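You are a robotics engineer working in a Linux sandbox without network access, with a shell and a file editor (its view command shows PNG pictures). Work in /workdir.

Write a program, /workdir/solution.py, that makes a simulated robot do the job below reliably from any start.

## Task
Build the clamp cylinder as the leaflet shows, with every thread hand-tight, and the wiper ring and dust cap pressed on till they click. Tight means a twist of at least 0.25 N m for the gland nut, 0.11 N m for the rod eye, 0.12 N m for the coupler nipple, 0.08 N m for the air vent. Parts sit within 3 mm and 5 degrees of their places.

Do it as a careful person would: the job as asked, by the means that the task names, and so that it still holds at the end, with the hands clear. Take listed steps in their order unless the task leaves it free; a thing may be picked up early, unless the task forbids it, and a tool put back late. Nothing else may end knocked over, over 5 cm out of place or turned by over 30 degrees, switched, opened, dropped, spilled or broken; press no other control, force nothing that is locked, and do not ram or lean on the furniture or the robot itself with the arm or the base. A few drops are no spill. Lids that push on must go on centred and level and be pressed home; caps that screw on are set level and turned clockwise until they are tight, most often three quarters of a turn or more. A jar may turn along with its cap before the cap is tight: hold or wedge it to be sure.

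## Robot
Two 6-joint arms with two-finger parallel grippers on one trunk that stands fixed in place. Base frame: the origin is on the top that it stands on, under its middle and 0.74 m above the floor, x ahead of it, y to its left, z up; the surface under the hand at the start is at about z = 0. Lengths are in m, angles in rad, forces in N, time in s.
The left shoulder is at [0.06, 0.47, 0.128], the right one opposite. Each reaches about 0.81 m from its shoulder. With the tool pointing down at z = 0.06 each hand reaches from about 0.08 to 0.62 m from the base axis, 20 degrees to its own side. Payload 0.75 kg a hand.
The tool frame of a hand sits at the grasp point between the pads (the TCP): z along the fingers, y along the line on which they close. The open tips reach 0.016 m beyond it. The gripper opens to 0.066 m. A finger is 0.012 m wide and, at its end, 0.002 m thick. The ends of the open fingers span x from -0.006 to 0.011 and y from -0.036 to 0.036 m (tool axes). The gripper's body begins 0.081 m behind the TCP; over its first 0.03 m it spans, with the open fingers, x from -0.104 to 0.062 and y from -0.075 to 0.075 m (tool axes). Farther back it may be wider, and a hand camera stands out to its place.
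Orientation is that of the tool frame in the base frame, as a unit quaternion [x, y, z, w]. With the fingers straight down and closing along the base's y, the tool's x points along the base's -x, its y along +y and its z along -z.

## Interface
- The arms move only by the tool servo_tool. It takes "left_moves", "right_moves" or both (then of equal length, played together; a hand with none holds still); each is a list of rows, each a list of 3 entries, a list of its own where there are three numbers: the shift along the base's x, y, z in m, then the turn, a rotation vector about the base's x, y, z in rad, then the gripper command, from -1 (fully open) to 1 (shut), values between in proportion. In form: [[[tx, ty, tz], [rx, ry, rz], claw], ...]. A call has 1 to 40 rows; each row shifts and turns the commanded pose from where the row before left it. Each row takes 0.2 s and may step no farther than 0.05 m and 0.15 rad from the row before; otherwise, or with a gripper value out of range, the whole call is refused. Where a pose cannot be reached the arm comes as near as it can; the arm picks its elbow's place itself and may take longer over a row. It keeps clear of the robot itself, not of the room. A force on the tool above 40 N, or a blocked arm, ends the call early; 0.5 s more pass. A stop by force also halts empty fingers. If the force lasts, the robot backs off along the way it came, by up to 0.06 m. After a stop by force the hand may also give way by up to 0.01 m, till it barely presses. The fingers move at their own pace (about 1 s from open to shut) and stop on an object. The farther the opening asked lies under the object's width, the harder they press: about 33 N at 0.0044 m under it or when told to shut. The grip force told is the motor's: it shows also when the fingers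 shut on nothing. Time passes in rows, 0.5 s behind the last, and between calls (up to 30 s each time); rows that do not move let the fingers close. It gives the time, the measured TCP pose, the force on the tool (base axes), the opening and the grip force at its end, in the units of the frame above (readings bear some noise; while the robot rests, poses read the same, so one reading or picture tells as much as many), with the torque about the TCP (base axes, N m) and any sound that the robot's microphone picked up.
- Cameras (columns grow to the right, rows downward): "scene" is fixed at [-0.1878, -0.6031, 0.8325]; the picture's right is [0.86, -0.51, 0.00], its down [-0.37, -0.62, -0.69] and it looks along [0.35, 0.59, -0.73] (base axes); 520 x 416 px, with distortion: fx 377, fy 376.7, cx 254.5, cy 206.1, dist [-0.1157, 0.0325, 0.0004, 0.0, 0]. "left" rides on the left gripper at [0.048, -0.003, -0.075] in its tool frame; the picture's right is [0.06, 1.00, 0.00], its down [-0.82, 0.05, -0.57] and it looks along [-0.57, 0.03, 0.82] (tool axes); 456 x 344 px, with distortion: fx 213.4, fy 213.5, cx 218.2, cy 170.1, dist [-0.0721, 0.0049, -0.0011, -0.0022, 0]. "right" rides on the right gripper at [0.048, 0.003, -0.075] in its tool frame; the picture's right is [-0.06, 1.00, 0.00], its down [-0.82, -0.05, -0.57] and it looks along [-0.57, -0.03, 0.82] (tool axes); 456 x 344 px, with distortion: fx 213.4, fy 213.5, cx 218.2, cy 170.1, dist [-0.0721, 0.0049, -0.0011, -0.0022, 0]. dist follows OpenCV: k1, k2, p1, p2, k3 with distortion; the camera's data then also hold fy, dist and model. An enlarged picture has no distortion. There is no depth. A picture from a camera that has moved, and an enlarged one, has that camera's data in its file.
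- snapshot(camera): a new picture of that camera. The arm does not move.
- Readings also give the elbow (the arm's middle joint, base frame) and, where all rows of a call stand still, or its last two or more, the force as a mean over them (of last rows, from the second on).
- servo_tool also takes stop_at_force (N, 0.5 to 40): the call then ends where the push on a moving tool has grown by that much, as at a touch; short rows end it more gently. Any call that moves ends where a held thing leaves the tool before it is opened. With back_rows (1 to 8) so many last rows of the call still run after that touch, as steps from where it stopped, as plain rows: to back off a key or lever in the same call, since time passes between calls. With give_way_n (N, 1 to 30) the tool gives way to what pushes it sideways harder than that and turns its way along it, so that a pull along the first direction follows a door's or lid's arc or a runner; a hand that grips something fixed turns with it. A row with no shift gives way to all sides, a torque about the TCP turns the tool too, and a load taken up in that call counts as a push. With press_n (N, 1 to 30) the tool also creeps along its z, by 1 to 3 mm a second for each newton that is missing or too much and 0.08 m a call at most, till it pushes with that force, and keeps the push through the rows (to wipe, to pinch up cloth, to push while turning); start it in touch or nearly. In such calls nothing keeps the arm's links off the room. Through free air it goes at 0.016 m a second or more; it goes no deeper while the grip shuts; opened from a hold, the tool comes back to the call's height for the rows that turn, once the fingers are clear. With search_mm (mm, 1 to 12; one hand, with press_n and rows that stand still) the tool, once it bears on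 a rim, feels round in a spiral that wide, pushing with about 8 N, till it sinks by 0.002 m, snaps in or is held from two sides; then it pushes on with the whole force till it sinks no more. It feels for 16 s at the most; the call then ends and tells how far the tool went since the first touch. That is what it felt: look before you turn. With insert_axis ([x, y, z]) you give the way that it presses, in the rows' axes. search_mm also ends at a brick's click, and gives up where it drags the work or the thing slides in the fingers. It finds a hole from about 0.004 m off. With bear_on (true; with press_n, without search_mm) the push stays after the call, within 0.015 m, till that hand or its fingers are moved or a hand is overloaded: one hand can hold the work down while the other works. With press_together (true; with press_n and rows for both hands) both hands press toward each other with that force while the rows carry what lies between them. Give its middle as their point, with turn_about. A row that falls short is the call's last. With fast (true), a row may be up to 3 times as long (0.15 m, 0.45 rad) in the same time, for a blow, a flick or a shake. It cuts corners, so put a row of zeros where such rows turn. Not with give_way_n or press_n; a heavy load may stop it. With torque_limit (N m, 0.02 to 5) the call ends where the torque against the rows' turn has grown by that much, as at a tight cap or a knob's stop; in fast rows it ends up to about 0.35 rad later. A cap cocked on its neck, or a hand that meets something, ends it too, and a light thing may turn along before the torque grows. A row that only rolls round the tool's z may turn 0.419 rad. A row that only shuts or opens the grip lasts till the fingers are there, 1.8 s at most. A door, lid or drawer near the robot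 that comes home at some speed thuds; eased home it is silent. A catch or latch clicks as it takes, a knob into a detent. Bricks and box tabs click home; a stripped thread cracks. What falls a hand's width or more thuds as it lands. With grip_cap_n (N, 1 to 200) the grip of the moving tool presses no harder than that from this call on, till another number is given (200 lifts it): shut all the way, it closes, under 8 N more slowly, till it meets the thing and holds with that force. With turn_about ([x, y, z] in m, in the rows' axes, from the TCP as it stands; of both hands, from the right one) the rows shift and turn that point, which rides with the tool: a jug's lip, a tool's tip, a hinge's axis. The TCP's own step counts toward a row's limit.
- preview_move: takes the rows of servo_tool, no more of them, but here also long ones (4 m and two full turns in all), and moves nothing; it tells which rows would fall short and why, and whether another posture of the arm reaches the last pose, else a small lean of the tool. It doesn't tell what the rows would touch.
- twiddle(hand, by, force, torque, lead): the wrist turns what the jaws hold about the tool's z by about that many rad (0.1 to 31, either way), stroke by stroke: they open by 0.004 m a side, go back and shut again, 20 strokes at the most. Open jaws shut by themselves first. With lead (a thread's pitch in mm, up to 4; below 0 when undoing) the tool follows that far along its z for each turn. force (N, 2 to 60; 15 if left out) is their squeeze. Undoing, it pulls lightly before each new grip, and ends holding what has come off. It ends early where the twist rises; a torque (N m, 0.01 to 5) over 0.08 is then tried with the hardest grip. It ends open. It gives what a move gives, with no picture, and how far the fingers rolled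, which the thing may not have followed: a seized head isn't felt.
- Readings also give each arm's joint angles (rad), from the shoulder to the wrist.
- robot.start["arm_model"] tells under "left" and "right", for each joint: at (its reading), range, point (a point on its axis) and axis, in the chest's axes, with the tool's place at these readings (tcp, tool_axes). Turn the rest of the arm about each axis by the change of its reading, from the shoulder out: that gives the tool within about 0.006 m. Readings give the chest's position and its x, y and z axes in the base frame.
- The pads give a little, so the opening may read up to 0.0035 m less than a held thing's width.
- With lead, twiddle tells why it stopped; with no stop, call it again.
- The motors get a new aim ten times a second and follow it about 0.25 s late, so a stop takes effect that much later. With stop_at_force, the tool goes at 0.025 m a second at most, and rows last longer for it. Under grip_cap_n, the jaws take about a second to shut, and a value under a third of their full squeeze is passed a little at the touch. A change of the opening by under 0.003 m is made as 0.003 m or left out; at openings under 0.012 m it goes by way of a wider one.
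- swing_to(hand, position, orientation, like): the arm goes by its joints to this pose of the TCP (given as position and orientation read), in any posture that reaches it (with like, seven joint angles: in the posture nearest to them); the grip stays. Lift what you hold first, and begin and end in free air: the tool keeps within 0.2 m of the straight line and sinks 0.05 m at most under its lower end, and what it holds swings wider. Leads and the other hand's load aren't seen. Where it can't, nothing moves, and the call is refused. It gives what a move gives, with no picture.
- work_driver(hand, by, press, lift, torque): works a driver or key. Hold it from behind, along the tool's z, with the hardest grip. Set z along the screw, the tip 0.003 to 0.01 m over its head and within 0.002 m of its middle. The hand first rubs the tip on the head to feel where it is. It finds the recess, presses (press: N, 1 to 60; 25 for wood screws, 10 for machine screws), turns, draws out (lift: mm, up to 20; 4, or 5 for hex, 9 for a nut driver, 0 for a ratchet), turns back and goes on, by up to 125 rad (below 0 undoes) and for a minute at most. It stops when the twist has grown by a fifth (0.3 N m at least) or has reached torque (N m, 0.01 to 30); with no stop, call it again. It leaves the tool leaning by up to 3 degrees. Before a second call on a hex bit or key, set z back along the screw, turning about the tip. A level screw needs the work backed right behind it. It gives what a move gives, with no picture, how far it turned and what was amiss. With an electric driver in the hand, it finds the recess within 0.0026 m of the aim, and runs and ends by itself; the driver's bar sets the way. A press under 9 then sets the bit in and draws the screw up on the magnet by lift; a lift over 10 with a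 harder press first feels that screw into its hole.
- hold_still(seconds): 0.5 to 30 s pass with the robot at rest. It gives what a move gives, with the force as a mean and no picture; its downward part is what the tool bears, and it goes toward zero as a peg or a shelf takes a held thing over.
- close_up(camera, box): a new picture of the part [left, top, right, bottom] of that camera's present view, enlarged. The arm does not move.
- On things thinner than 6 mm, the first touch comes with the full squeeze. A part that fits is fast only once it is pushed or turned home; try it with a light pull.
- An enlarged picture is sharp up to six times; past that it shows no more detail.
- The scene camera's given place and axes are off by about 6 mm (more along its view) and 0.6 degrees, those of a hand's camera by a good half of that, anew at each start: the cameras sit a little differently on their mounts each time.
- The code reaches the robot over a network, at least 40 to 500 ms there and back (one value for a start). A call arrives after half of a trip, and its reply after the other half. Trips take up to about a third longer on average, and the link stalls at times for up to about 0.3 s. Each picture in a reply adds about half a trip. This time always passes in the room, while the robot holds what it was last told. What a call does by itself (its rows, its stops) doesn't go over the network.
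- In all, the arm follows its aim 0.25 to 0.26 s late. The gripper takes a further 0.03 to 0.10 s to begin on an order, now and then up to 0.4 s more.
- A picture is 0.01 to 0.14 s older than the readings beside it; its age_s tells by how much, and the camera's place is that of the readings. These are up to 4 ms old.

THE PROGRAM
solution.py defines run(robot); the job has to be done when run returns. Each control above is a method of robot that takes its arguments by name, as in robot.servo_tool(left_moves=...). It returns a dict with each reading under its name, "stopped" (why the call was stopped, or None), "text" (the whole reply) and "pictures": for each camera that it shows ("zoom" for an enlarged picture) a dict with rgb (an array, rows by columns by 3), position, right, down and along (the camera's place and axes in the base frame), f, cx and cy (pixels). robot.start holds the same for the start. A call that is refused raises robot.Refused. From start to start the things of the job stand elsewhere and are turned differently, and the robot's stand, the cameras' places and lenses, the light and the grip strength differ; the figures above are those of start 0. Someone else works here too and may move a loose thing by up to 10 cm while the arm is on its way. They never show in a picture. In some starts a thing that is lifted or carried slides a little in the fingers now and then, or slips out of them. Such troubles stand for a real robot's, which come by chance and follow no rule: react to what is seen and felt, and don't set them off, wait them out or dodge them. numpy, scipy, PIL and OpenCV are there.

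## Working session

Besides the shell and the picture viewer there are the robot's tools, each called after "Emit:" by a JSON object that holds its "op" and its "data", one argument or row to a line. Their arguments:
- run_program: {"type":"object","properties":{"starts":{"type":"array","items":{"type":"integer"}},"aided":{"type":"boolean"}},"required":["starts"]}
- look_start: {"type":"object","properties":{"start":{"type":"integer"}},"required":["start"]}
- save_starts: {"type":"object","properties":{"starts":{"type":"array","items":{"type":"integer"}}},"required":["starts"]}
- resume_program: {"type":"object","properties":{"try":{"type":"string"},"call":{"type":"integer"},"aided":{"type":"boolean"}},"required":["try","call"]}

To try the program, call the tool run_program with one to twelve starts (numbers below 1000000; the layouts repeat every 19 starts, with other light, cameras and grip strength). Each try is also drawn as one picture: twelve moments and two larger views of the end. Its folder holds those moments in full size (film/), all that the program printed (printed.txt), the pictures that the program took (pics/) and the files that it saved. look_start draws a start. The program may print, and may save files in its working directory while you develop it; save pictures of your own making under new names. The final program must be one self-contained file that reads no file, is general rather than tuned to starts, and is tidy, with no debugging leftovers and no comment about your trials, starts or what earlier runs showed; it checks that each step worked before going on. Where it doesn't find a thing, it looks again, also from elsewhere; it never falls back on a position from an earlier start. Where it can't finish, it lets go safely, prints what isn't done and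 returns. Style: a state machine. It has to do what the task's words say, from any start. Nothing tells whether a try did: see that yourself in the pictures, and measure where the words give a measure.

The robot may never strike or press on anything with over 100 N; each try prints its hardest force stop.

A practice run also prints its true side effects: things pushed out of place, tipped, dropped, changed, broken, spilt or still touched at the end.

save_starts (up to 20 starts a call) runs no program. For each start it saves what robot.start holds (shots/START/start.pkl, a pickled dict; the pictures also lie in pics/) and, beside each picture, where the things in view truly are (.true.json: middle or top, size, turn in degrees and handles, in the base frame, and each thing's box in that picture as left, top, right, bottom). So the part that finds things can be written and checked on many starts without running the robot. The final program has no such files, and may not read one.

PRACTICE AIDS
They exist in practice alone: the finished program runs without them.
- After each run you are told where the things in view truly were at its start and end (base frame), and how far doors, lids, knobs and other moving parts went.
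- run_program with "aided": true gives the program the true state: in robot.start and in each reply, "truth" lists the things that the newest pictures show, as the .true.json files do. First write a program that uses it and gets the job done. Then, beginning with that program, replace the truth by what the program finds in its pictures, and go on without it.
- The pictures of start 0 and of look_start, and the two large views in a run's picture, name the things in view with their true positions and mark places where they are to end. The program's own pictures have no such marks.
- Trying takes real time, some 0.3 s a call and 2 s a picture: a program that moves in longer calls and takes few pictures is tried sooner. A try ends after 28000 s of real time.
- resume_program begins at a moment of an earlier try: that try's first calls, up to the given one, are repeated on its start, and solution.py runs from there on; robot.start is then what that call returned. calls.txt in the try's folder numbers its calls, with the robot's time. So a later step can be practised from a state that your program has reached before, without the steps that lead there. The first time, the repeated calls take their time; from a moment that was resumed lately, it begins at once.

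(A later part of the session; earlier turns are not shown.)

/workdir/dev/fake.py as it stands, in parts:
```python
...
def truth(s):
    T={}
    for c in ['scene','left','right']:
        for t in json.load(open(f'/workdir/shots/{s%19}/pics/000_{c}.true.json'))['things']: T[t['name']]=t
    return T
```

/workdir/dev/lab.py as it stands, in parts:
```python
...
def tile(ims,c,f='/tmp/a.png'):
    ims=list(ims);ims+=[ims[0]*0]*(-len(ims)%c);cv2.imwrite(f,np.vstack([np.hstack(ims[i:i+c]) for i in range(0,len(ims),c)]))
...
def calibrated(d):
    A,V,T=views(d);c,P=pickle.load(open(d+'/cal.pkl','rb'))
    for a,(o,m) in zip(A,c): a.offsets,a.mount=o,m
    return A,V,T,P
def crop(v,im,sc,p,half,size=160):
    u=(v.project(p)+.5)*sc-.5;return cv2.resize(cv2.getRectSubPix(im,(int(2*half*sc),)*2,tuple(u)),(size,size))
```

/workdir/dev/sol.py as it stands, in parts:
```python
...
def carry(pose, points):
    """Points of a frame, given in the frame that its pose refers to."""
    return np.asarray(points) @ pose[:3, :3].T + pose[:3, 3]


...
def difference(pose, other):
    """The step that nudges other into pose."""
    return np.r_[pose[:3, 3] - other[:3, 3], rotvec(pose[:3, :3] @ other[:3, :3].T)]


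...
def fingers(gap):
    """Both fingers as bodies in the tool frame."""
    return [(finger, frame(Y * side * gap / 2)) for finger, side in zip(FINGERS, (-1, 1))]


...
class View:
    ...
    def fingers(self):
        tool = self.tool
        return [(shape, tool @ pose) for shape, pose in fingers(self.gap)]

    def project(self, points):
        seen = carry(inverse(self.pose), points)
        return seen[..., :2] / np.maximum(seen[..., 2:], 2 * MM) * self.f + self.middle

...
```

```bash
cd /workdir && cat src/55_calib.py src/60_things.py
```

```text
# ---------------------------------------------------------------- calibration

class Spot:
    """Where a thing stands or lies on the table, for as long as it stays there."""

    def __init__(self, pose):
        self.pose = pose


class Sighting:
    """A fit of a thing at a spot, boiled down to a weighted measure of its pose."""

    def __init__(self, fit, spot):
        view = fit.view
        self.arm, self.q, self.camera = view.arm, view.q, view.pose
        self.spot, self.pose = spot, fit.pose
        ray = fit.pose[:3, 3] - self.camera[:3, 3]
        sway = np.vstack([np.cross(np.eye(3), ray).T, np.eye(3)]) * 0.002
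        doubt = sway @ sway.T + np.diag([0.3 * MM] * 3 + [0.01] * 3) ** 2
        doubt[:3, :3] += np.outer(ray, ray) * (0.004 + 0.02 / np.sqrt(fit.count)) ** 2
        soften = np.linalg.inv(np.eye(6) + fit.hessian @ doubt)
        values, vectors = np.linalg.eigh(soften @ fit.hessian)
        keep = values > 4
        self.root = vectors.T[keep] * np.sqrt(values[keep, None])
        self.bias = vectors.T[keep] @ soften @ fit.gradient / np.sqrt(values[keep])

    def linearised(self):
        """Its weighted miss, and how that changes with joints, mount and spot."""
        tool, points, axes = self.arm.chain(self.q + self.arm.offsets)
        camera, place = tool @ self.arm.mount, self.spot.pose[:3, 3]
        points = np.vstack([points, np.tile(camera[:3, 3], (3, 1))])
        axes = np.vstack([axes, tool[:3, :3].T])
        turning = -np.c_[np.cross(axes, place - points), axes].T
        shifting = -np.vstack([tool[:3, :3], np.zeros((3, 3))])
        change = np.c_[turning[:, :6], shifting, turning[:, 6:], np.eye(6)[:, [0, 1, 5]]]
        then = self.camera @ inverse(camera)
        miss = self.root @ difference(then @ self.spot.pose, self.pose) + self.bias
        return miss, self.root @ np.kron(np.eye(2), then[:3, :3]) @ change


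def calibrate(arms, sightings, rounds=3):
    """Adjusts joint offsets, camera mounts and spots to all the sightings."""
    spots = list(dict.fromkeys(sighting.spot for sighting in sightings))
    prior = np.repeat([0.03, 3 * MM, 0.005], [6, 3, 3]) ** -2.0
    first = 12 * len(arms)
    for _ in range(rounds if sightings else 0):
        state = np.concatenate([np.r_[arm.offsets, difference(arm.mount, arm.given_mount)]
                                for arm in arms] + [np.zeros(3 * len(spots))])
        hessian = np.diag(np.r_[np.tile(prior, len(arms)), np.tile([1, 1, 10], len(spots))])
        gradient = hessian @ state
        rows = [sighting.linearised() for sighting in sightings]
        usual = max(8, 3 * np.median([miss @ miss for miss, _ in rows]))
        for sighting, (miss, change) in zip(sightings, rows):
            which = np.r_[12 * arms.index(sighting.arm) + np.arange(12),
                          first + 3 * spots.index(sighting.spot) + np.arange(3)]
            weight = 1 / (1 + miss @ miss / usual)
            hessian[np.ix_(which, which)] += weight * change.T @ change
            gradient[which] += weight * change.T @ miss
        step = np.linalg.solve(hessian, -gradient)
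        for arm, part in zip(arms, step[:first].reshape(-1, 12)):
            arm.offsets, arm.mount = arm.offsets + part[:6], nudged(arm.mount, part[6:])
        for spot, (x, y, yaw) in zip(spots, step[first:].reshape(-1, 3)):
            spot.pose = nudged(spot.pose, np.array([x, y, 0, 0, 0, yaw]))
# ---------------------------------------------------------------- things and their recognition

UPRIGHT = 0


class Thing:
    """A thing of the job.  It is at a spot, on a parent (thing or arm), or lost."""

    def __init__(self, name, tint, tilts=(UPRIGHT,), turned=True):
        self.name, self.tint, self.shape = name, tint, SHAPES[name]
        self.points = skin(self.shape, 4 * MM)
        low, high = self.points.min(0), self.points.max(0)
        self.centre, self.size = (low + high) / 2, high - low
        self.tilts, self.turned = np.radians(tilts), turned
        self.spot = self.parent = self.local = None
        self.last_seen = None

    def __str__(self):
        return self.name

    @property
    def pose(self):
        if self.parent is not None:
            return None if self.parent.pose is None else self.parent.pose @ self.local
        return self.spot.pose if self.spot else None

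    @property
    def middle(self):
        return carry(self.pose, self.centre)

    @property
    def body(self):
        return self.shape, self.pose

    def put_at(self, pose):
        self.spot, self.parent = Spot(pose), None

    def put_on(self, parent, local):
        self.spot, self.parent, self.local = None, parent, local

    def lose(self):
        self.last_seen = self.middle
        self.spot = self.parent = None

    def resting(self, middle, yaw, tilt):
        """Its pose on the table with its middle over a point."""
        rotation = rot(Z * yaw) @ rot(X * tilt)
        position = middle - rotation @ self.centre
        position[2] = -(self.points @ rotation[2]).min() if tilt else 0
        return frame(position, rotation)

    def ways_to_rest(self, middle, tilts):
        for tilt in tilts:
            alike = self.turned and abs(np.sin(tilt)) < 0.1
            for yaw in [0] if alike else np.arange(20) * PI / 10:
                yield self.resting(middle, yaw, tilt)

    def levelled(self, pose):
        """The resting pose nearest to a measured one."""
        tilt = self.tilts[np.argmin(abs(self.tilts - angle_between(pose[:3, 2], Z)))]
        yaw = heading(pose[:3, 2]) + PI / 2 if abs(np.sin(tilt)) > 0.1 else heading(pose[:3, 0])
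        return self.resting(carry(pose, self.centre), yaw, tilt)


def square(half, steps):
    return grid(*[np.linspace(-half, half, 2 * steps + 1)] * 2)


def match(view, thing, guesses, reach, spread, others):
    """The best fit of a thing near any of the guesses, which may be reach pixels off.

    Its quality runs up to 1 and joins the evidence of colour and edges.
    """
    def slide(pose, half, steps, edges):
        shifts = square(half, steps)
        merit = view.filling(thing.tint, (thing.shape, pose), others, shifts)
        if edges:
            _, pixels, normals = view.outline(thing.shape, pose, others)
            if len(pixels):
                merit = merit + view.agreement(pixels, normals, shifts, round(half / steps))
        middle = carry(pose, thing.centre)
        moved = view.on_level(view.project(middle) + shifts[merit.argmax()], middle[2])
        return merit.max(), frame(moved - middle) @ pose

    found = sorted((slide(pose, reach, 8, False) for pose in guesses), key=lambda f: -f[0])
    best = None
    for merit, pose in found[:4]:
        if merit < max(0.15, found[0][0] - 0.2):
            break
        scale = view.pixel_size(carry(pose, thing.centre))
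        pose = slide(pose, max(reach / 5, 3 * MM / scale), 6, True)[1]
        fit = Fit(view, thing.shape, pose, spread, others, reach=max(2 * MM, thing.size.max() / 25))
        filling = view.filling(thing.tint, (thing.shape, fit.pose), others, np.zeros((1, 2)))[0]
        fit.quality = np.sqrt(max(filling, 0) * max(fit.score, 0))
        if best is None or fit.quality > best.quality:
            best = fit
    return best


def blobs(mask):
    """The pixels of each patch of a mask, the largest first."""
    count, labels = cv2.connectedComponents(mask.astype(np.uint8))
    sizes = np.bincount(labels.ravel())
    return [np.argwhere(labels == i)[:, ::-1]
            for i in sorted(range(1, count), key=lambda i: -sizes[i]) if sizes[i] > 20]


def grown(mask, pixels):
    return cv2.dilate(mask.astype(np.uint8), np.ones((2 * pixels + 1,) * 2, np.uint8)) > 0
```

```bash
cd /workdir && cat src/65_world.py; cat dev/harness.py dev/lab.py
```

```text
# ---------------------------------------------------------------- the table and all on it

class Trouble(Exception):
    """A step did not work; the state machine decides what follows."""


class World:
    """Knows where things are, looks for them, and moves the arms among them."""

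    def __init__(self, robot):
        self.link = Link(robot)
        self.arms = [Arm(self.link, side) for side in ("left", "right")]
        self.things = {thing.name: thing for thing in (
            Thing("cylinder body", "grey", turned=False),
            Thing("fitting holder", "wood", turned=False),
            Thing("air vent", "brass", (90, 0, 180), False),
            Thing("coupler nipple", "grey", (90, 0, 180), False),
            Thing("rod eye", "grey", (97, 0), False),
            Thing("dust cap", "red", (0, 180, 90)),
            Thing("piston rod", "grey", (0, 95)),
            Thing("stop tube", "grey", (0, 90)),
            Thing("return spring", "green", (0, 90)),
            Thing("guide bush", "brass", (0, 180, 77)),
            Thing("rod seal", "blue", (0, 90)),
            Thing("gland nut", "grey", (0, 180, 90)),
            Thing("wiper ring", "grey", (0, 180, 90)))}
        self.fixed = [(TRUNK, np.eye(4))] + [
            (ARM_FOOT, frame(arm.shoulder * [1, 1, 0])) for arm in self.arms]
        self.leaflet = None
        self.sightings = []

    def bodies(self, without=()):
        """All that is known to stand about, the arms and what they hold left out."""
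        found = self.fixed + ([] if self.leaflet is None else [(SHAPES["leaflet"], self.leaflet)])
        return found + [thing.body for thing in self.things.values() if thing.pose is not None
                        and thing not in without and thing.parent not in self.arms]

    def near(self, view, thing, place):
        """The bodies that may hide a thing at some place from a view."""
        eye, found = view.pose[:3, 3], []
        sight = np.linspace(place, eye, 15)
        for body in self.bodies([thing]):
            if clearance(sight, [body], 1.0) < thing.size.max() / 2 + 15 * MM:
                found.append(body)
        return found

    def lost(self):
        return [thing for thing in self.things.values() if thing.spot is thing.parent is None]

    # looking

    def snapshot(self, arm):
        return View(self.link.call("snapshot", camera=arm.side)["pictures"][arm.side], arm)

    def close_up(self, arm, points, margin):
        """An enlarged view of some points and a margin around them."""
        lens = self.link.robot.start["pictures"][arm.side]
        seen = carry(inverse(arm.tool @ arm.mount), points)
        slopes = seen[:, :2] / np.maximum(seen[:, 2:], 0.02)
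        slopes = slopes * (1 + lens["dist"][0] * np.minimum((slopes ** 2).sum(1, keepdims=True), 2))
        pixels = slopes * lens["f"] + [lens["cx"], lens["cy"]]
        size = np.array(np.shape(lens["rgb"])[1::-1])
        span = np.ptp(pixels, axis=0) + 2 * margin * lens["f"] / max(seen[:, 2].mean(), 0.02)
        half = size / 2 * np.clip((span / size).max(), 1 / 6, 0.95)
        middle = np.clip((pixels.min(0) + pixels.max(0)) / 2, half, size - half)
        corners = [int(round(value)) for value in np.r_[middle - half, middle + half]]
        return View(self.link.call("close_up", camera=arm.side, box=corners)["pictures"]["zoom"], arm)

    def spread(self, arm):
        """How far a resting thing may seem to be from level and from the table."""
        count = len({tuple(s.q) for s in self.sightings if s.arm is arm})
        height, tilt = (1 * MM, 0.01) if count > 4 else (8 * MM, 0.05)
        return [5 * MM, 5 * MM, height, tilt, tilt, 0.15]

    def note(self, thing, fit):
        """Takes in a fit of a thing on the table."""
        pose = thing.levelled(fit.pose)
        doubt = 4 * MM + 5 * self.spread(fit.view.arm)[2]
        if thing.spot is None or norm(pose[:3, 3] - thing.pose[:3, 3]) > doubt \
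                or norm(difference(pose, thing.pose)[3:]) > 0.3:
            thing.put_at(pose)
        if fit.score > 0.3:
            self.sightings.append(Sighting(fit, thing.spot))

    def inspect(self, arm):
        """Takes a picture, follows the known things in it and looks for the lost ones."""
        view = self.snapshot(arm)
        table = cv2.morphologyEx((view.tint("table") > 0.7).astype(np.uint8), cv2.MORPH_OPEN,
                                 np.ones((7, 7), np.uint8))
        if not table.any():
            return view
        todo = cv2.fillConvexPoly(0 * table, cv2.convexHull(cv2.findNonZero(table)), 1) > 0
        held = [thing.body for thing in self.things.values() if thing.parent is arm]
        robot = view.fingers() + held + self.fixed + arm.bodies(view.q)[3:]
        todo &= ~grown(view.cover(robot), 5)
        noted = []
        for tint in TINTS:
            queue = blobs(todo & (view.tint(tint) > 0.5))
            while queue:
                pixels = queue.pop(0)
                mask = np.zeros_like(todo)
                mask[pixels[:, 1], pixels[:, 0]] = True
                if table[grown(mask, 7) & ~grown(mask, 3)].mean() < 0.3 \
                        or np.percentile(view.tint(tint)[mask], 80) < 0.9:
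                    continue
                thing, fit = self.identify(view, tint, pixels, noted)
                if thing:
                    noted.append(thing)
                    self.note(thing, fit)
                    todo &= ~grown(view.cover([(thing.shape, fit.pose)]), 2)
                    queue += blobs(mask & todo)
        calibrate(self.arms, self.sightings, 5)
        return view

    def identify(self, view, tint, pixels, noted):
        """Which thing a patch of some tint shows, and its fit."""
        centre, reach = pixels.mean(0), np.ptp(pixels, axis=0).max() / 3 + 3
        spread, likely = self.spread(view.arm), []
        place = view.on_level(centre, 0.02)
        if unit(view.pose[:3, 3] - place)[2] < 0.6:
            return None, None
        for thing in self.things.values():
            if thing.tint == tint and thing not in noted and thing.parent is None:
                pose = thing.resting(view.on_level(centre, thing.centre[2]), 0, thing.tilts[0])
                if 0.3 < len(pixels) / max(view.cover([(thing.shape, pose)]).sum(), 1) < 3:
                    likely.append(thing)
        for thing in likely:
            if thing.spot:
                shift = view.on_level(centre, thing.middle[2]) - thing.middle
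                if norm(shift) < 5 * spread[2] + thing.size.max() / 2:
                    fit = match(view, thing, [frame(shift) @ thing.pose], reach, spread,
                                self.near(view, thing, thing.middle))
                    if fit and fit.quality > 0.4:
                        return thing, fit
        if all(thing.spot for thing in likely):
            return None, None
        close = self.close_up(view.arm, view.on_level(pixels, 0.02), 15 * MM)
        best = None, None
        for thing in likely:
            tilts = thing.tilts[:1] if thing.last_seen is None else thing.tilts
            guesses = []
            for pose in thing.ways_to_rest(place, tilts):
                middle = carry(pose, thing.centre)
                guesses.append(frame(view.on_level(centre, middle[2]) - middle) @ pose)
            fit = match(close, thing, guesses, reach * close.f / view.f, spread,
                        self.near(close, thing, place))
            if fit and fit.quality > (best[1].quality if best[1] else 0.5):
                best = thing, fit
        return best

    def locate_leaflet(self, views):
        """Finds the leaflet as the patch of its size where no view shows the table."""
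        xs, ys = np.arange(-0.1, 0.9, 4 * MM), np.arange(-0.75, 0.75, 4 * MM)
        cells = grid(xs, ys, [0.0])
        bare, shown = np.zeros(len(cells)), np.zeros(len(cells), bool)
        for view in views:
            pixels = view.project(cells)
            inside = view.contains(pixels) & (unit(view.pose[:3, 3] - cells)[:, 2] > 0.4)
            u, v = pixels[inside].round().astype(int).T
            bare[inside] += view.tint("table")[v, u] > 0.7
            shown[inside] |= ~grown(view.cover(view.fingers()), 5)[v, u]
        bare = np.minimum(bare / 2, 1).reshape(len(xs), -1).astype(np.float32)
        offsets, best = square(0.26, 65), (-np.inf, None)
        for yaw in np.radians(np.arange(-130, -49, 2)):
            x, y = (offsets @ rot(Z * yaw)[:2, :2]).T
            foot = (abs(x) < 0.21) & (abs(y) < 0.096)
            rim = (abs(x) < 0.24) & (abs(y + 0.05) < 0.076) & ~foot
            kernel = (rim / rim.sum() - 4 * foot / foot.sum()).reshape(131, 131)
            merit = cv2.filter2D(bare, -1, kernel.astype(np.float32), borderType=cv2.BORDER_CONSTANT)
            if merit.max() > best[0]:
                best = merit.max(), frame(cells[merit.argmax()], rot(Z * yaw))
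        self.leaflet = best[1]
        return best[0]

    def survey(self):
        """Looks over the whole table with both hands, which also calibrates them."""
        for arm in self.arms:
            arm.follow(arm.paced([arm.q, arm.aloft(arm.q[0], 0.28), arm.aloft(0, 0.25)], FAST))
        cells, views = self.table_cells(), []
        for arm in self.arms:
            wanted = np.where(cells[:, 1] * np.sign(arm.shoulder[1]) > -0.1, 1, 0.15)
            tour = list(itertools.islice(self.outlooks(arm, cells, wanted), 9))
            while tour:
                self.go(arm, tour.pop(np.argmin([abs(q - arm.q).max() for q in tour])))
                views.append(self.inspect(arm))
            self.park(arm)
        calibrate(self.arms, self.sightings, 5)
        self.locate_leaflet(views)

    def table_cells(self):
        cells = grid(np.arange(-0.06, 0.54, 0.03), np.arange(-0.57, 0.58, 0.03), [0.005])
        return cells[~hidden(cells, Z, [(shape, pose) for shape, pose in self.fixed[1:]])]

    def outlooks(self, arm, cells, wanted):
        """High postures, each chosen to show much of what the earlier ones did not."""
        view = View(self.link.robot.start["pictures"][arm.side], arm)
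        free, options, chosen = ~grown(view.cover(view.fingers()), 15), [], []
        screens, inward = self.bodies(), -np.sign(arm.shoulder[1])
        for waist, radius, yaw, tilt in grid(np.radians(np.arange(-15, 80, 15)), (0.2, 0.28, 0.36, 0.44),
                                             np.radians(np.arange(-150, 151, 30)), (-0.35, 0, 0.3)):
            view.q = arm.aloft(waist * inward, radius, yaw, tilt)
            if view.q is None or clearance(carry(view.tool, PALM_SKIN), self.fixed, 0.06) < 0.05:
                continue
            pixels, eye = view.project(cells), view.pose[:3, 3]
            shown = view.contains(pixels, 25) & (unit(eye - cells)[:, 2] > 0.75)
            shown[shown] = free[tuple(pixels[shown, ::-1].astype(int).T)]
            options.append((view.q, eye, shown))
        while options:
            q = chosen[-1] if chosen else arm.q
            merits = [(wanted[shown] ** 2).sum() / (1 + 0.1 * abs(option - q).max())
                      * (1 + 0.4 * min([1.5] + [abs(option - old)[3:].max() for old in chosen]))
                      for option, _, shown in options]
            q, eye, shown = options.pop(np.argmax(merits))
            shown[shown] = ~hidden(cells[shown], eye, screens)
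            wanted = np.where(shown, 0.4 * wanted, wanted)
            chosen.append(q)
            yield q

    # moving

    def load(self, arm):
        return next((thing for thing in self.things.values() if thing.parent is arm), None)

    def obstacles(self, arm, without=()):
        others = [body for other in self.arms if other is not arm for body in other.bodies(other.q)]
        return self.bodies(without) + others

    def room(self, arm, q, obstacles, gap=None, loaded=True):
        """How much room hand, load and forearm have at a posture, up to 3 cm."""
        tool, joints, _ = arm.chain(q + arm.offsets)
        points, load = hand_skin(arm.gap if gap is None else gap), self.load(arm)
        if load and loaded:
            points = np.vstack([points, carry(load.local, load.points)])
        points = carry(tool, points)
        floor = 0.265 if self.leaflet is None else 0
        forearm = clearance(np.linspace(joints[2], joints[3], 8), obstacles, 0.07) - 0.04
        return min(clearance(points, obstacles), points[:, 2].min() - floor, forearm)

    def route(self, arm, goal):
        """Joint vectors that lead to a goal by the shortest way with room to spare."""
        obstacles, start = self.obstacles(arm), arm.q
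        ends = min(self.room(arm, q, obstacles) for q in (start, goal))
        best = np.inf, None
        for height, radius in ((0, 1), (0.09, 1), (0.14, 1), (0.19, 1), (0.24, 1), (0.31, 1),
                               (0.31, 0.36), (0.33, 0.26)):
            up, down = (arm.rising(q, height, radius) for q in (start, goal))
            count = 3 + int(abs(down[-1] - up[-1]) @ [25, 25, 25, 10, 10, 6])
            across = list(np.linspace(up[-1], down[-1], count))
            path = up + across[1:-1] + down[::-1]
            cost = abs(np.diff(path, axis=0) * [2, 2, 2, 1, 1, 0.3]).max(1).sum()
            if cost >= best[0]:
                continue
            tight = min(self.room(arm, q, obstacles) for q in across)
            least = min([tight] + [self.room(arm, q, obstacles) for q in up + down])
            cost += 150 * (0.03 - tight)
            if least > min(8 * MM, ends - 1.5 * MM) and cost < best[0]:
                best = cost, path
        if best[1] is None:
            raise Trouble("no free way for the arm")
        return best[1]

    def go(self, arm, goal):
        """Moves through free air to a posture."""
        for _ in range(3):
            stop = arm.follow(arm.paced(self.route(arm, goal), FAST))
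            if not stop and norm(difference(arm.tool, arm.tool_at(goal)) * [1, 1, 1, .2, .2, .2]) < 0.015:
                return
        raise Trouble(f"the {arm.side} arm did not get there")

    def park(self, arm):
        self.go(arm, arm.aloft(0, 0.25))
"""dev only: logs calls and pictures"""
import pickle,numpy as np,cv2,time
np.set_printoptions(precision=4,suppress=True,linewidth=200)
class Logged:
    def __init__(s,robot):
        s._r=robot;s.start=robot.start;s.Refused=robot.Refused;s.f=open('log.pkl','wb');s.n=0;s.put('start',{},robot.start)
    def put(s,name,a,r):
        r=dict(r)
        if r.get('pictures'):
            r['pictures']={k:dict(p,rgb=cv2.imencode('.png',np.asarray(p['rgb']))[1]) for k,p in r['pictures'].items()}
        pickle.dump((s.n,name,a,r),s.f);s.f.flush()
    def __getattr__(s,name):
        def f(**a):
            r=getattr(s._r,name)(**a);s.n+=1;s.put(name,a,r);return r
        return f
def load(d):
    f=open(d+'/log.pkl','rb');out=[]
    while 1:
        try: e=pickle.load(f)
        except EOFError: return out
        for p in (e[3].get('pictures') or {}).values(): p['rgb']=cv2.imdecode(p['rgb'],1)
        out.append(e)
def spy_match(sol):
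    m0=sol.match
    def m(view,thing,guesses,*a):
        f=m0(view,thing,guesses,*a)
        if view.f>220: print('   zoom',view.arm.link.robot.n,thing.name,'-' if f is None else f'q{f.quality:.2f} e{f.score:.2f} n{f.count} {sol.carry(f.pose,thing.centre).round(3)}')
        return f
    sol.match=m
from sol import *;from fake import *;from harness import *
import glob,sys
def true_pose(n,t):
    c=np.array(t['centre']);Rz=rot(Z*np.radians(t['yaw']))
    if t.get('tilt',0)>45:
        R=Rz@rot(X*np.radians(t['tilt']));return frame(c*[1,1,0]+Z*{'air vent':.0085}.get(n,.011)-R[:,2]*t['size'][2]/2,R)
    return frame(c*[1,1,0]+(Rz@[-.0115,0,0] if n=='cylinder body' else 0),Rz)
def views(d):
    L=load(d);lk=Link(types.SimpleNamespace(start=L[0][3]));A={s:Arm(lk,s) for s in('left','right')};V=[];T={}
    for n,name,a,r in L:
        lk.last.update(r)
        for t in r.get('truth',[]): T.setdefault(t['name'],t)
        if name in('snapshot','close_up') and a['camera']!='scene':
            v=View(r['pictures'][a['camera'] if name=='snapshot' else 'zoom'],A[a['camera']]);v.n=n;v.zoom=name=='close_up';V.append(v)
    return list(A.values()),V,{n:true_pose(n,t) for n,t in T.items()}
def draw(v,bodies,sc=2,im=None,col=(0,255,0),others=()):
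    if im is None: im=cv2.resize(v.rgb[:,:,::-1].copy(),None,fx=sc,fy=sc,interpolation=cv2.INTER_CUBIC)
    for sh,P in bodies:
        for u in v.outline(sh,P,others)[1]: cv2.circle(im,tuple(np.round(((u+.5)*sc-.5)*16).astype(int)),14,col,-1,cv2.LINE_AA,4)
    return im
def tile(ims,c,f='/tmp/a.png'):
    ims=list(ims);ims+=[ims[0]*0]*(-len(ims)%c);cv2.imwrite(f,np.vstack([np.hstack(ims[i:i+c]) for i in range(0,len(ims),c)]))
def cal(d):
    A,V,T=views(d);spots={n:Spot(P.copy()) for n,P in T.items()}
    for it in range(3):
        S=[]
        for v in V:
            out={n:v.outline(SHAPES[n],s.pose) for n,s in spots.items() if n!='leaflet'}
            out={n:o for n,o in out.items() if len(o[0])>12 and unit(v.pose[:3,3]-T[n][:3,3])[2]>.6}
            if not out: continue
            sh=np.zeros(2)
            if it==0:
                G=grid(*[np.arange(-30,31,1.5)]*2);best=(-9,)
                for ro in np.arange(-.09,.1,.03):
                    R=rot(Z*ro)[:2,:2];sc=sum(v.agreement((o[1]-v.middle)@R.T+v.middle,o[2],G,1.5) for o in out.values())
                    if sc.max()>best[0]: best=(sc.max(),R,G[sc.argmax()])
            for n,o in out.items():
                P=spots[n].pose
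                if it==0:
                    u=v.project(P[:3,3]);P=frame(v.on_level((u-v.middle)@best[1].T+v.middle+best[2],P[2,3]),P[:3,:3])
                f=Fit(v,SHAPES[n],P,[.01,.01,.01,.05,.05,.1],[(SHAPES[m],s.pose) for m,s in spots.items() if m!=n and it],reach=(5 if it==0 else 3)*MM)
                if f.score>0.35: s=Sighting(f,spots[n]);s.n=n;s.score=f.score;S.append(s)
        calibrate(A,S,8)
    return A,V,T,spots,S
if __name__=='__main__':
    for d in sorted(glob.glob('../runs/01[12]_*')):
        t=time.time();A,V,T,spots,S=cal(d)
        print(d,len(S),'chi2 med/90',np.percentile([(s.linearised()[0]**2).sum() for s in S],[50,90]).round(1),round(time.time()-t))
        print('  ',' '.join(f"{n.split()[-1][:4]}{np.round((spots[n].pose-T[n])[:2,3]*1e3,1)}" for n in T if n!='leaflet'))
        for a in A: print('  ',(a.offsets*1e3).round(),(difference(a.mount,a.given_mount)*1e3).round(1))
        pickle.dump(([(a.offsets,a.mount) for a in A],{n:s.pose for n,s in spots.items()}),open(d+'/cal.pkl','wb'))
def calibrated(d):
    A,V,T=views(d);c,P=pickle.load(open(d+'/cal.pkl','rb'))
    for a,(o,m) in zip(A,c): a.offsets,a.mount=o,m
    return A,V,T,P
def crop(v,im,sc,p,half,size=160):
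    u=(v.project(p)+.5)*sc-.5;return cv2.resize(cv2.getRectSubPix(im,(int(2*half*sc),)*2,tuple(u)),(size,size))
```

```bash
cd /workdir; ls runs; ls runs/013_start6 runs/007_start0/pics | head -80; cat dev/replay.py dev/fake.py dev/shapefit.py
```

```text
002_start1
003_start1
004_start0
005_start0
006_start0
007_start0
008_start0
008_start2
008_start3
009_start1
011_start0
012_start1
012_start11
012_start12
012_start13
012_start17
012_start5
012_start8
013_start6
runs/007_start0/pics:
000_left.json
000_left.png
000_right.json
000_right.png
000_scene.json
000_scene.png
003_right.json
003_right.png
004_zoom.json
004_zoom.png
007_right.json
007_right.png
008_zoom.json
008_zoom.png
010_right.json
010_right.png
011_zoom.json
011_zoom.png
013_right.json
013_right.png
014_zoom.json
014_zoom.png
017_right.json
017_right.png
018_zoom.json
018_zoom.png
020_right.json
020_right.png
021_zoom.json
021_zoom.png
023_right.json
023_right.png
024_zoom.json
024_zoom.png
027_right.json
027_right.png
028_zoom.json
028_zoom.png
030_right.json
030_right.png
031_zoom.json
031_zoom.png
033_right.json
033_right.png
034_zoom.json
034_zoom.png
037_right.json
037_right.png
038_zoom.json
038_zoom.png
040_right.json
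040_right.png
041_zoom.json
041_zoom.png
044_right.json
044_right.png
045_zoom.json
045_zoom.png
047_right.json
047_right.png
048_zoom.json
048_zoom.png
050_right.json
050_right.png
051_zoom.json
051_zoom.png
054_right.json
054_right.png
055_zoom.json
055_zoom.png
057_right.json
057_right.png
058_zoom.json
058_zoom.png
060_right.json
060_right.png
061_zoom.json
061_zoom.png
064_right.json
"""offline: run inspect on logged wide pictures; zooms faked by upsampling"""
from lab import *
class Rep:
    def __init__(s,L): s.start=L[0][3]
    def snapshot(s,camera): return s.cur
    def close_up(s,camera,box):
        p=s.cur['pictures'][camera];v=View(p,s.w.arms[camera=='right']);k=456/(box[2]-box[0]);s.nz+=1
        M=np.array([[k,0,-k*box[0]],[0,k,-k*box[1]]],float)
        return dict(s.cur,pictures={'zoom':dict({k:p[k] for k in('position','right','down','along')},rgb=cv2.warpAffine(v.rgb,M,(456,344),flags=cv2.INTER_CUBIC),f=v.f*k,cx=(v.middle[0]-box[0])*k,cy=(v.middle[1]-box[1])*k)})
for d in sorted(glob.glob('../runs/01[12]_*'))[:int(sys.argv[1])]:
    L=load(d);r=Rep(L);w=r.w=World(r);r.nz=0;V=[];t=time.time()
    for n,name,a,e in L:
        w.link.last.update(e)
        if name=='snapshot': r.cur=e;V.append(w.inspect(w.arms[a['camera']=='right']))
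    m=w.locate_leaflet(V);T=views(d)[2]
    print(d,r.nz,len(w.sightings),round(time.time()-t),'leaflet',round(m,2),(difference(w.leaflet,T['leaflet'])[[0,1,5]]*1e3).round())
    print('  ',' '.join(f"{n.split()[-1][:4]}{'-' if t.pose is None else np.round((t.middle-carry(T[n],t.centre))[:2]*1e3)}" for n,t in w.things.items()))
import pickle,types,numpy as np,json
np.set_printoptions(precision=4,suppress=True,linewidth=200)
def start(s): return pickle.load(open(f'/workdir/shots/{s}/start.pkl','rb'))
def fake(s): return types.SimpleNamespace(start=start(s))
def truth(s):
    T={}
    for c in ['scene','left','right']:
        for t in json.load(open(f'/workdir/shots/{s%19}/pics/000_{c}.true.json'))['things']: T[t['name']]=t
    return T
from shapes import *
import sys;sys.path.insert(0,'/workdir');from mont import mont
def fingermask(v):
    g=v.rgb.max(2)<75
    g=cv2.morphologyEx(g.astype(np.uint8),cv2.MORPH_OPEN,np.ones((9,9)))
    n,l,st,_=cv2.connectedComponentsWithStats(g);m=np.zeros(g.shape,np.uint8)
    for i in range(1,n):
        x,y,w,h,a=st[i]
        if (x==0 or x+w==v.w or y+h==v.h) and a>500: m[l==i]=1
    return cv2.dilate(m,np.ones((9,9)))>0
def shapefit(files,make,g0,fixed,W,out,reaches=(10,8,6,4,3,3,2,2,2),rprior=0.03,sr=60,cols=4,sc=1):
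    names=[k for k in g0 if k not in fixed];g=dict(g0)
    V=[View(loadpic(f)) for f in files];Ms=[];M0=[]
    mk=lambda g:make(type('G',(),g))
    for v,w in zip(V,W if isinstance(W,list) else [W]*len(V)):
        v.mask=fingermask(v)
        M=inv(v.T)@w;M0.append(M.copy())
        for r,st in((sr,2),(6,1)):
            v.mask,mm=None,v.mask
            _,P,uv,n=samples(v,mk(g),M);v.mask=mm;sh,_=shift_search(v,uv,n,r,st)
            M=M.copy();M[:2,3]+=sh/v.f*M[2,3]
        Ms.append(M)
    for reach in reaches:
        sh=mk(g);D=[]
        for v,M in zip(V,Ms):
            i,P,uv,n=samples(v,sh,M);off,w=search(v,uv,n,reach);D.append((i,uv+n*off[:,None],n,w,inv(M)[:3,3]))
        cnt=len(edges(sh,D[0][4])[0])
        def res(x):
            s=mk({**g,**dict(zip(names,x[6*len(V):]))});R=[]
            for j,(v,M,(i,G,n,w,eye)) in enumerate(zip(V,Ms,D)):
                M2=M@expT(x[6*j:6*j+6]);P=edges(s,eye)[0]
                assert len(P)==cnt
                R+=[w*((v.px(ap(M2,P[i]))-G)*n).sum(1),logR(M2[:3,:3]@M0[j][:3,:3].T)/rprior,(M2[:3,3]-M0[j][:3,3])/0.01]
            R.append((x[6*len(V):]-[g0[k] for k in names])/1.5)
            return np.concatenate(R)
        r=least_squares(res,np.r_[np.zeros(6*len(V)),[g[k] for k in names]],loss='cauchy',f_scale=reach/4,x_scale='jac',max_nfev=8)
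        Ms=[M@expT(r.x[6*j:6*j+6]) for j,M in enumerate(Ms)];g.update(zip(names,r.x[6*len(V):]))
    print({k:round(float(x),2) for k,x in g.items()},'med',np.median(np.abs(r.fun[r.fun!=0])).round(2),'depth',[round((M[2,3]-m[2,3])*1e3,1) for M,m in zip(Ms,M0)])
    ims=[draw(v,[(mk(g),M)],sc) for v,M in zip(V,Ms)]
    if out: mont(ims,out,cols)
    return ims
Z=lambda *n,r='007_start0':[f'/workdir/runs/{r}/pics/{i:03d}_zoom.png' for i in n]
def rect(v,o,ex,ey,w,h,s=10,grid=5):
    X,Y=np.meshgrid((np.arange(int(w*s))/s-w/2)*1e-3,(h/2-np.arange(int(h*s))/s)*1e-3)
    uv=v.proj(np.array(o)+X[...,None]*ex+Y[...,None]*ey).astype(np.float32)
    im=cv2.remap(v.rgb[:,:,::-1].copy(),uv[...,0],uv[...,1],cv2.INTER_CUBIC)
    o=im.copy()
    for k in range(0,w,grid): cv2.line(o,(int(k*s),0),(int(k*s),int(h*s)),(255,255,0),1)
    for k in range(0,h,grid): cv2.line(o,(0,int(k*s)),(int(w*s),int(k*s)),(255,255,0),1)
    return cv2.addWeighted(im,.7,o,.3,0)
```

Emit:
{"op": "look_start", "data": {
  "start": 2
}}

```text
time: 0.0
left_position: [0.341, 0.0915, 0.2624]
left_orientation: [0.003, 1.0, 0.011, -0.007]
left_ft_force: [0.5, 1.4, -1.0]
left_ft_torque: [0.0, 0.01, 0.0]
left_finger_gap: 0.0659
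left_grip_force: 0.1
left_joint angles: [0.932, 0.483, 0.0, 0.761, 0.0, 1.922, 0.925]
left_elbow: [0.175, 0.316, 0.366]
right_position: [0.3052, -0.1764, 0.2318]
right_orientation: [-0.004, 1.0, -0.009, -0.008]
right_ft_force: [-0.1, 0.5, 0.3]
right_ft_torque: [-0.03, -0.02, -0.03]
right_finger_gap: 0.0659
right_grip_force: 0.1
right_joint angles: [0.874, 0.094, 0.0, 1.443, 0.002, 1.628, 0.866]
right_elbow: [0.116, -0.4031, 0.4209]
chest position: [0.0001, 0.0001, 0.1279]
chest axes: [[1.0, 0.0, 0.0], [0.0, 1.0, 0.0], [0.0, 0.0, 1.0]]
pictures: runs/014_start2/pics/000_scene.png, runs/014_start2/pics/000_right.png, runs/014_start2/pics/000_left.png
```

View /workdir/runs/014_start2/pics/000_scene.png

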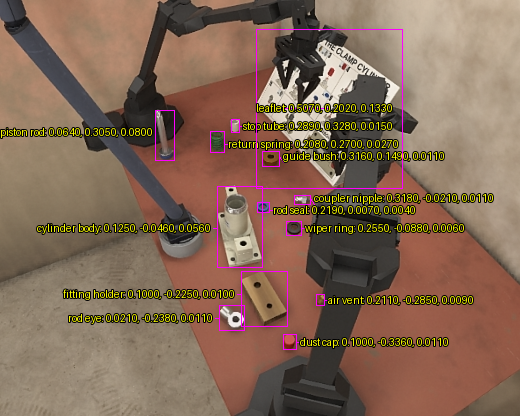

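```bash
cd /workdir/dev && python3 -c "
from fake import *
for s in range(19):
    T=truth(s)
    print(s,' '.join(f\"{n.split()[-1][:4]}({t['centre'][0]*100:.0f},{t['centre'][1]*100:.0f}{','+str(round(t['yaw'])) if n in ('cylinder body','leaflet','air vent','coupler nipple','rod eye') else ''})\" for n,t in sorted(T.items())))
print(json.dumps(truth(2))[:3000])
"
```

```text
0 vent(0,-34,-106) nipp(32,-32,7) body(15,8,169) cap(29,-42) hold(10,-22) nut(31,-6) bush(25,35) leaf(49,14,-97) rod(28,22) spri(21,48) eye(4,-13,-89) tube(13,18) ring(20,-4)
1 vent(14,-13,122) nipp(25,7,114) body(42,-16,62) cap(18,-31) hold(10,-22) nut(24,-11) bush(28,40) leaf(47,24,-89) rod(20,27) spri(2,15) eye(2,-19,79) seal(8,14) tube(18,-3) ring(20,-44)
2 vent(21,-28,-71) nipp(32,-2,-120) body(12,-5,-103) cap(10,-34) hold(10,-22) nut(39,-25) bush(32,15) leaf(51,20,-88) rod(6,30) spri(21,27) eye(2,-24,21) seal(22,1) tube(29,33) ring(26,-9)
3 vent(25,4,62) nipp(11,-31,-35) body(12,10,79) cap(23,-22) hold(10,-22) nut(15,-6) bush(29,46) leaf(47,27,-89) rod(25,11) spri(20,32) eye(-0,-30,94) seal(10,33) tube(25,20) ring(26,-12)
4 vent(23,-7,-91) nipp(19,-44,-144) body(5,18,-81) cap(32,-26) hold(10,-22) nut(27,-0) bush(15,28) leaf(48,21,-86) rod(31,10) spri(24,31) eye(13,-34,-103) seal(18,-3) tube(23,18) ring(39,-32)
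5 vent(21,-36,-77) nipp(27,-36,154) body(1,16,91) cap(21,-8) hold(10,-22) nut(30,-15) bush(26,19) leaf(48,9,-97) rod(14,-7) spri(11,13) eye(22,-22,90) seal(19,7) tube(25,30) ring(2,-23)
6 vent(13,1,-70) nipp(14,-26,-179) body(27,-8,122) cap(7,-16) hold(10,-26) nut(19,-34) bush(23,21) leaf(48,11,-88) rod(4,33) spri(15,18) eye(26,-24,11) seal(15,7) tube(8,16) ring(0,-28)
7 vent(21,-22,73) nipp(25,-19,-166) body(19,-6,-104) cap(8,-5) hold(10,-22) nut(29,-8) bush(26,16) leaf(50,17,-94) rod(27,36) spri(10,26) eye(0,-15,-95) seal(13,9) tube(16,34) ring(13,-33)
8 vent(24,-22,-103) nipp(29,-18,103) body(7,21,-118) cap(16,5) nut(16,-5) bush(20,29) leaf(46,33,-91) rod(18,17) spri(29,33) eye(4,-14,164) seal(25,13) tube(36,8) ring(36,-18)
9 vent(16,-31,-154) nipp(4,-8,0) body(25,0,139) cap(27,-28) hold(10,-18) nut(32,-15) bush(16,14) leaf(50,30,-90) rod(25,19) spri(22,44) eye(34,-28,-19) seal(36,13) tube(31,17) ring(26,-37)
10 vent(27,-39,112) nipp(10,-10,107) body(22,1,-89) cap(32,-18) hold(10,-22) nut(13,-34) bush(30,-5) leaf(45,11,-95) rod(22,15) spri(17,37) eye(23,-12,-57) seal(12,-5) tube(9,16) ring(23,-20)
11 vent(1,-34,100) nipp(25,-12,-59) body(8,-12,11) cap(8,-35) hold(-0,-28) nut(14,-22) bush(-1,15) leaf(45,12,-86) rod(20,15) spri(28,21) eye(32,-17,91) seal(11,24) tube(-3,26) ring(10,6)
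12 vent(14,-19,30) nipp(4,-9,79) body(13,-1,-97) cap(-5,-32) hold(5,-28) nut(23,1) bush(6,26) leaf(46,14,-90) rod(28,-13) spri(14,22) eye(-4,-24,103) seal(25,9) tube(32,3) ring(28,-23)
13 vent(25,-27,-154) nipp(8,16,133) body(21,-1,180) cap(30,-26) hold(5,-18) nut(16,-14) bush(0,10) leaf(44,26,-96) rod(28,10) eye(13,-23,98) seal(20,19) tube(20,46) ring(19,-23)
14 vent(9,-8,7) nipp(1,-28,-107) body(27,8,158) cap(13,-7) hold(10,-22) nut(25,-21) bush(12,19) leaf(51,23,-94) rod(30,-7) spri(32,21) eye(22,-31,-75) seal(16,35) tube(18,28) ring(14,0)
15 vent(11,-5,156) nipp(28,-28,-150) body(26,-4,-158) hold(10,-22) nut(35,-26) bush(25,28) leaf(49,23,-89) rod(12,2) spri(9,28) eye(35,-41,63) seal(1,19) tube(14,36) ring(17,-29)
16 vent(28,-7,-30) nipp(17,-37,-94) body(20,22,91) cap(38,-14) nut(17,6) bush(34,23) leaf(50,22,-94) rod(7,28) spri(26,40) eye(34,4,-67) seal(9,18) tube(6,7) ring(0,-19)
17 vent(22,-6,91) nipp(19,6,-53) body(31,-7,100) hold(10,-22) nut(18,-29) bush(24,36) leaf(49,19,-91) rod(12,3) spri(-0,28) eye(13,-10,143) seal(32,34) tube(26,10) ring(43,-27)
18 vent(26,-39,174) nipp(23,11,-32) body(24,-7,-25) cap(34,-19) hold(10,-22) nut(14,-36) bush(22,20) leaf(48,9,-80) rod(8,3) spri(30,8) eye(22,-22,35) seal(18,10) tube(29,18) ring(9,-7)
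{"cylinder body": {"name": "cylinder body", "centre": [0.125, -0.046, 0.056], "size": [0.167, 0.076, 0.112], "yaw": -103.0, "tilt": 0, "foot_top_z": [0.0, 0.112]}, "piston rod": {"name": "piston rod", "centre": [0.064, 0.305, 0.08], "size": [0.039, 0.039, 0.159], "yaw": -123.0, "tilt": 0, "foot_top_z": [0.0, 0.159]}, "stop tube": {"name": "stop tube", "centre": [0.289, 0.328, 0.015], "size": [0.026, 0.026, 0.03], "yaw": -139.0, "tilt": 0, "foot_top_z": [0.0, 0.03]}, "return spring": {"name": "return spring", "centre": [0.208, 0.27, 0.027], "size": [0.036, 0.036, 0.053], "yaw": -102.0, "tilt": 0, "foot_top_z": [0.0, 0.053]}, "guide bush": {"name": "guide bush", "centre": [0.316, 0.149, 0.011], "size": [0.046, 0.046, 0.022], "yaw": 169.0, "tilt": 0, "foot_top_z": [0.0, 0.022], "box": [456, 45, 468, 73]}, "rod seal": {"name": "rod seal", "centre": [0.219, 0.007, 0.004], "size": [0.03, 0.03, 0.008], "yaw": 9.0, "tilt": 0, "foot_top_z": [0.0, 0.008], "box": [374, -26, 399, -14]}, "coupler nipple": {"name": "coupler nipple", "centre": [0.318, -0.021, 0.011], "size": [0.025, 0.022, 0.04], "yaw": -120.0, "tilt": 90, "foot_top_z": [0.0, 0.022], "box": [340, 46, 370, 82]}, "air vent": {"name": "air vent", "centre": [0.211, -0.285, 0.009], "size": [0.02, 0.017, 0.03], "yaw": -71.0, "tilt": 90, "foot_top_z": [0.0, 0.017], "box": [114, -26, 139, 8]}, "dust cap": {"name": "dust cap", "centre": [0.1, -0.336, 0.011], "size": [0.023, 0.023, 0.022], "yaw": -80.0, "tilt": 0, "foot_top_z": [0.0, 0.023]}, "gland nut": {"name": "gland nut", "centre": [0.386, -0.252, 0.02], "size": [0.058, 0.058, 0.039], "yaw": 179.0, "tilt": 0, "foot_top_z": [0.0, 0.039], "box": [163, 109, 206, 154]}, "wiper ring": {"name": "wiper ring", "centre": [0.255, -0.088, 0.006], "size": [0.035, 0.035, 0.012], "yaw":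 -62.0, "tilt": 0, "foot_top_z": [0.0, 0.012], "box": [286, -9, 321, 29]}, "rod eye": {"name": "rod eye", "centre": [0.021, -0.238, 0.011], "size": [0.034, 0.024, 0.052], "yaw": 21.0, "tilt": 97, "foot_top_z": [-0.004, 0.026]}, "leaflet": {"name": "leaflet", "centre": [0.507, 0.202, 0.133], "size": [0.42, 0.193, 0.265], "yaw": -88.0, "tilt": 0, "foot_top_z": [0.0, 0.265], "box": [345, 116, 471, 300]}, "fitting holder": {"name": "fitting holder", "centre": [0.1, -0.225, 0.01], "size": [0.11, 0.052, 0.02], "yaw": -90.0, "tilt": 0, "foot_top_z": [0.0, 0.02]}}
```

```bash
cd /workdir/dev && cat > t5.py <<'E'
from lab import *
ims=[]
for d in sorted(glob.glob('../runs/01[123]_*'))[:8]:
    A,V,T,P=calibrated(d)
    for a in A:
        vs=[v for v in V if v.arm is a and not v.zoom]
        v=vs[0];med=np.median([u.rgb for u in vs],axis=0).astype(np.uint8);v.rgb=med
        sc=6;im=cv2.resize(v.rgb[:,:,::-1].copy(),None,fx=sc,fy=sc,interpolation=cv2.INTER_CUBIC)
        im=(255*(im/255.)**.6).astype(np.uint8)
        for sh,Pp in v.fingers():
            for l in sh[0].lines:
                u=(v.project(carry(Pp,l))+.5)*sc-.5
                cv2.line(im,tuple(u[0].astype(int)),tuple(u[1].astype(int)),(0,255,0),1,cv2.LINE_AA)
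        for s in(-1,1): ims.append(crop(v,im,sc,carry(v.tool,[0.002,s*.034,.012]),20,180))
    print(d,[(difference(a.mount,a.given_mount)*1e3).round(1) for a in A])
tile(ims,8)
E
python3 t5.py
```

```text
../runs/011_start0 [array([-2.3,  2. , -1.6, -0.3,  0.8,  0.6]), array([ 0.2,  2.6, -1.4, -1.3,  0.9,  0.8])]
../runs/012_start1 [array([-2.4,  1.7,  7.5,  3.9, -2. , -0.1]), array([ 0.1, -1. ,  1.9,  3.5,  0.9, -0.5])]
../runs/012_start11 [array([ 0.8,  1.4, -0.7,  4.1, -0. , -0.9]), array([ 0.3, -0.3,  2.9,  1.9,  6.1, -0.9])]
../runs/012_start12 [array([-3.2,  3. , -5.7,  0.4,  7.9,  0.3]), array([ 1.2,  0.8, -3. ,  2.9, -0.4,  0.3])]
../runs/012_start13 [array([-0.4, -1.9,  3.8,  6.6,  1.3,  0.9]), array([1.3, 1.3, 3.1, 2.4, 2.2, 0.7])]
../runs/012_start17 [array([-7.8,  3.2,  4. ,  4.8, -3.8,  1.1]), array([-1.4,  0.7,  1.8, -1. , -4.6,  1.1])]
../runs/012_start5 [array([-0.9, -0.7, -3.2, -1. ,  0.2, -0.2]), array([ 3.9, -1.3,  1.5, -0.6,  2.4,  0.6])]
../runs/012_start8 [array([-5.6, -0.3,  4. , -5.6,  0.2, -0.7]), array([-1.1,  0.1,  2. , -0. ,  1.3, -0.9])]
```

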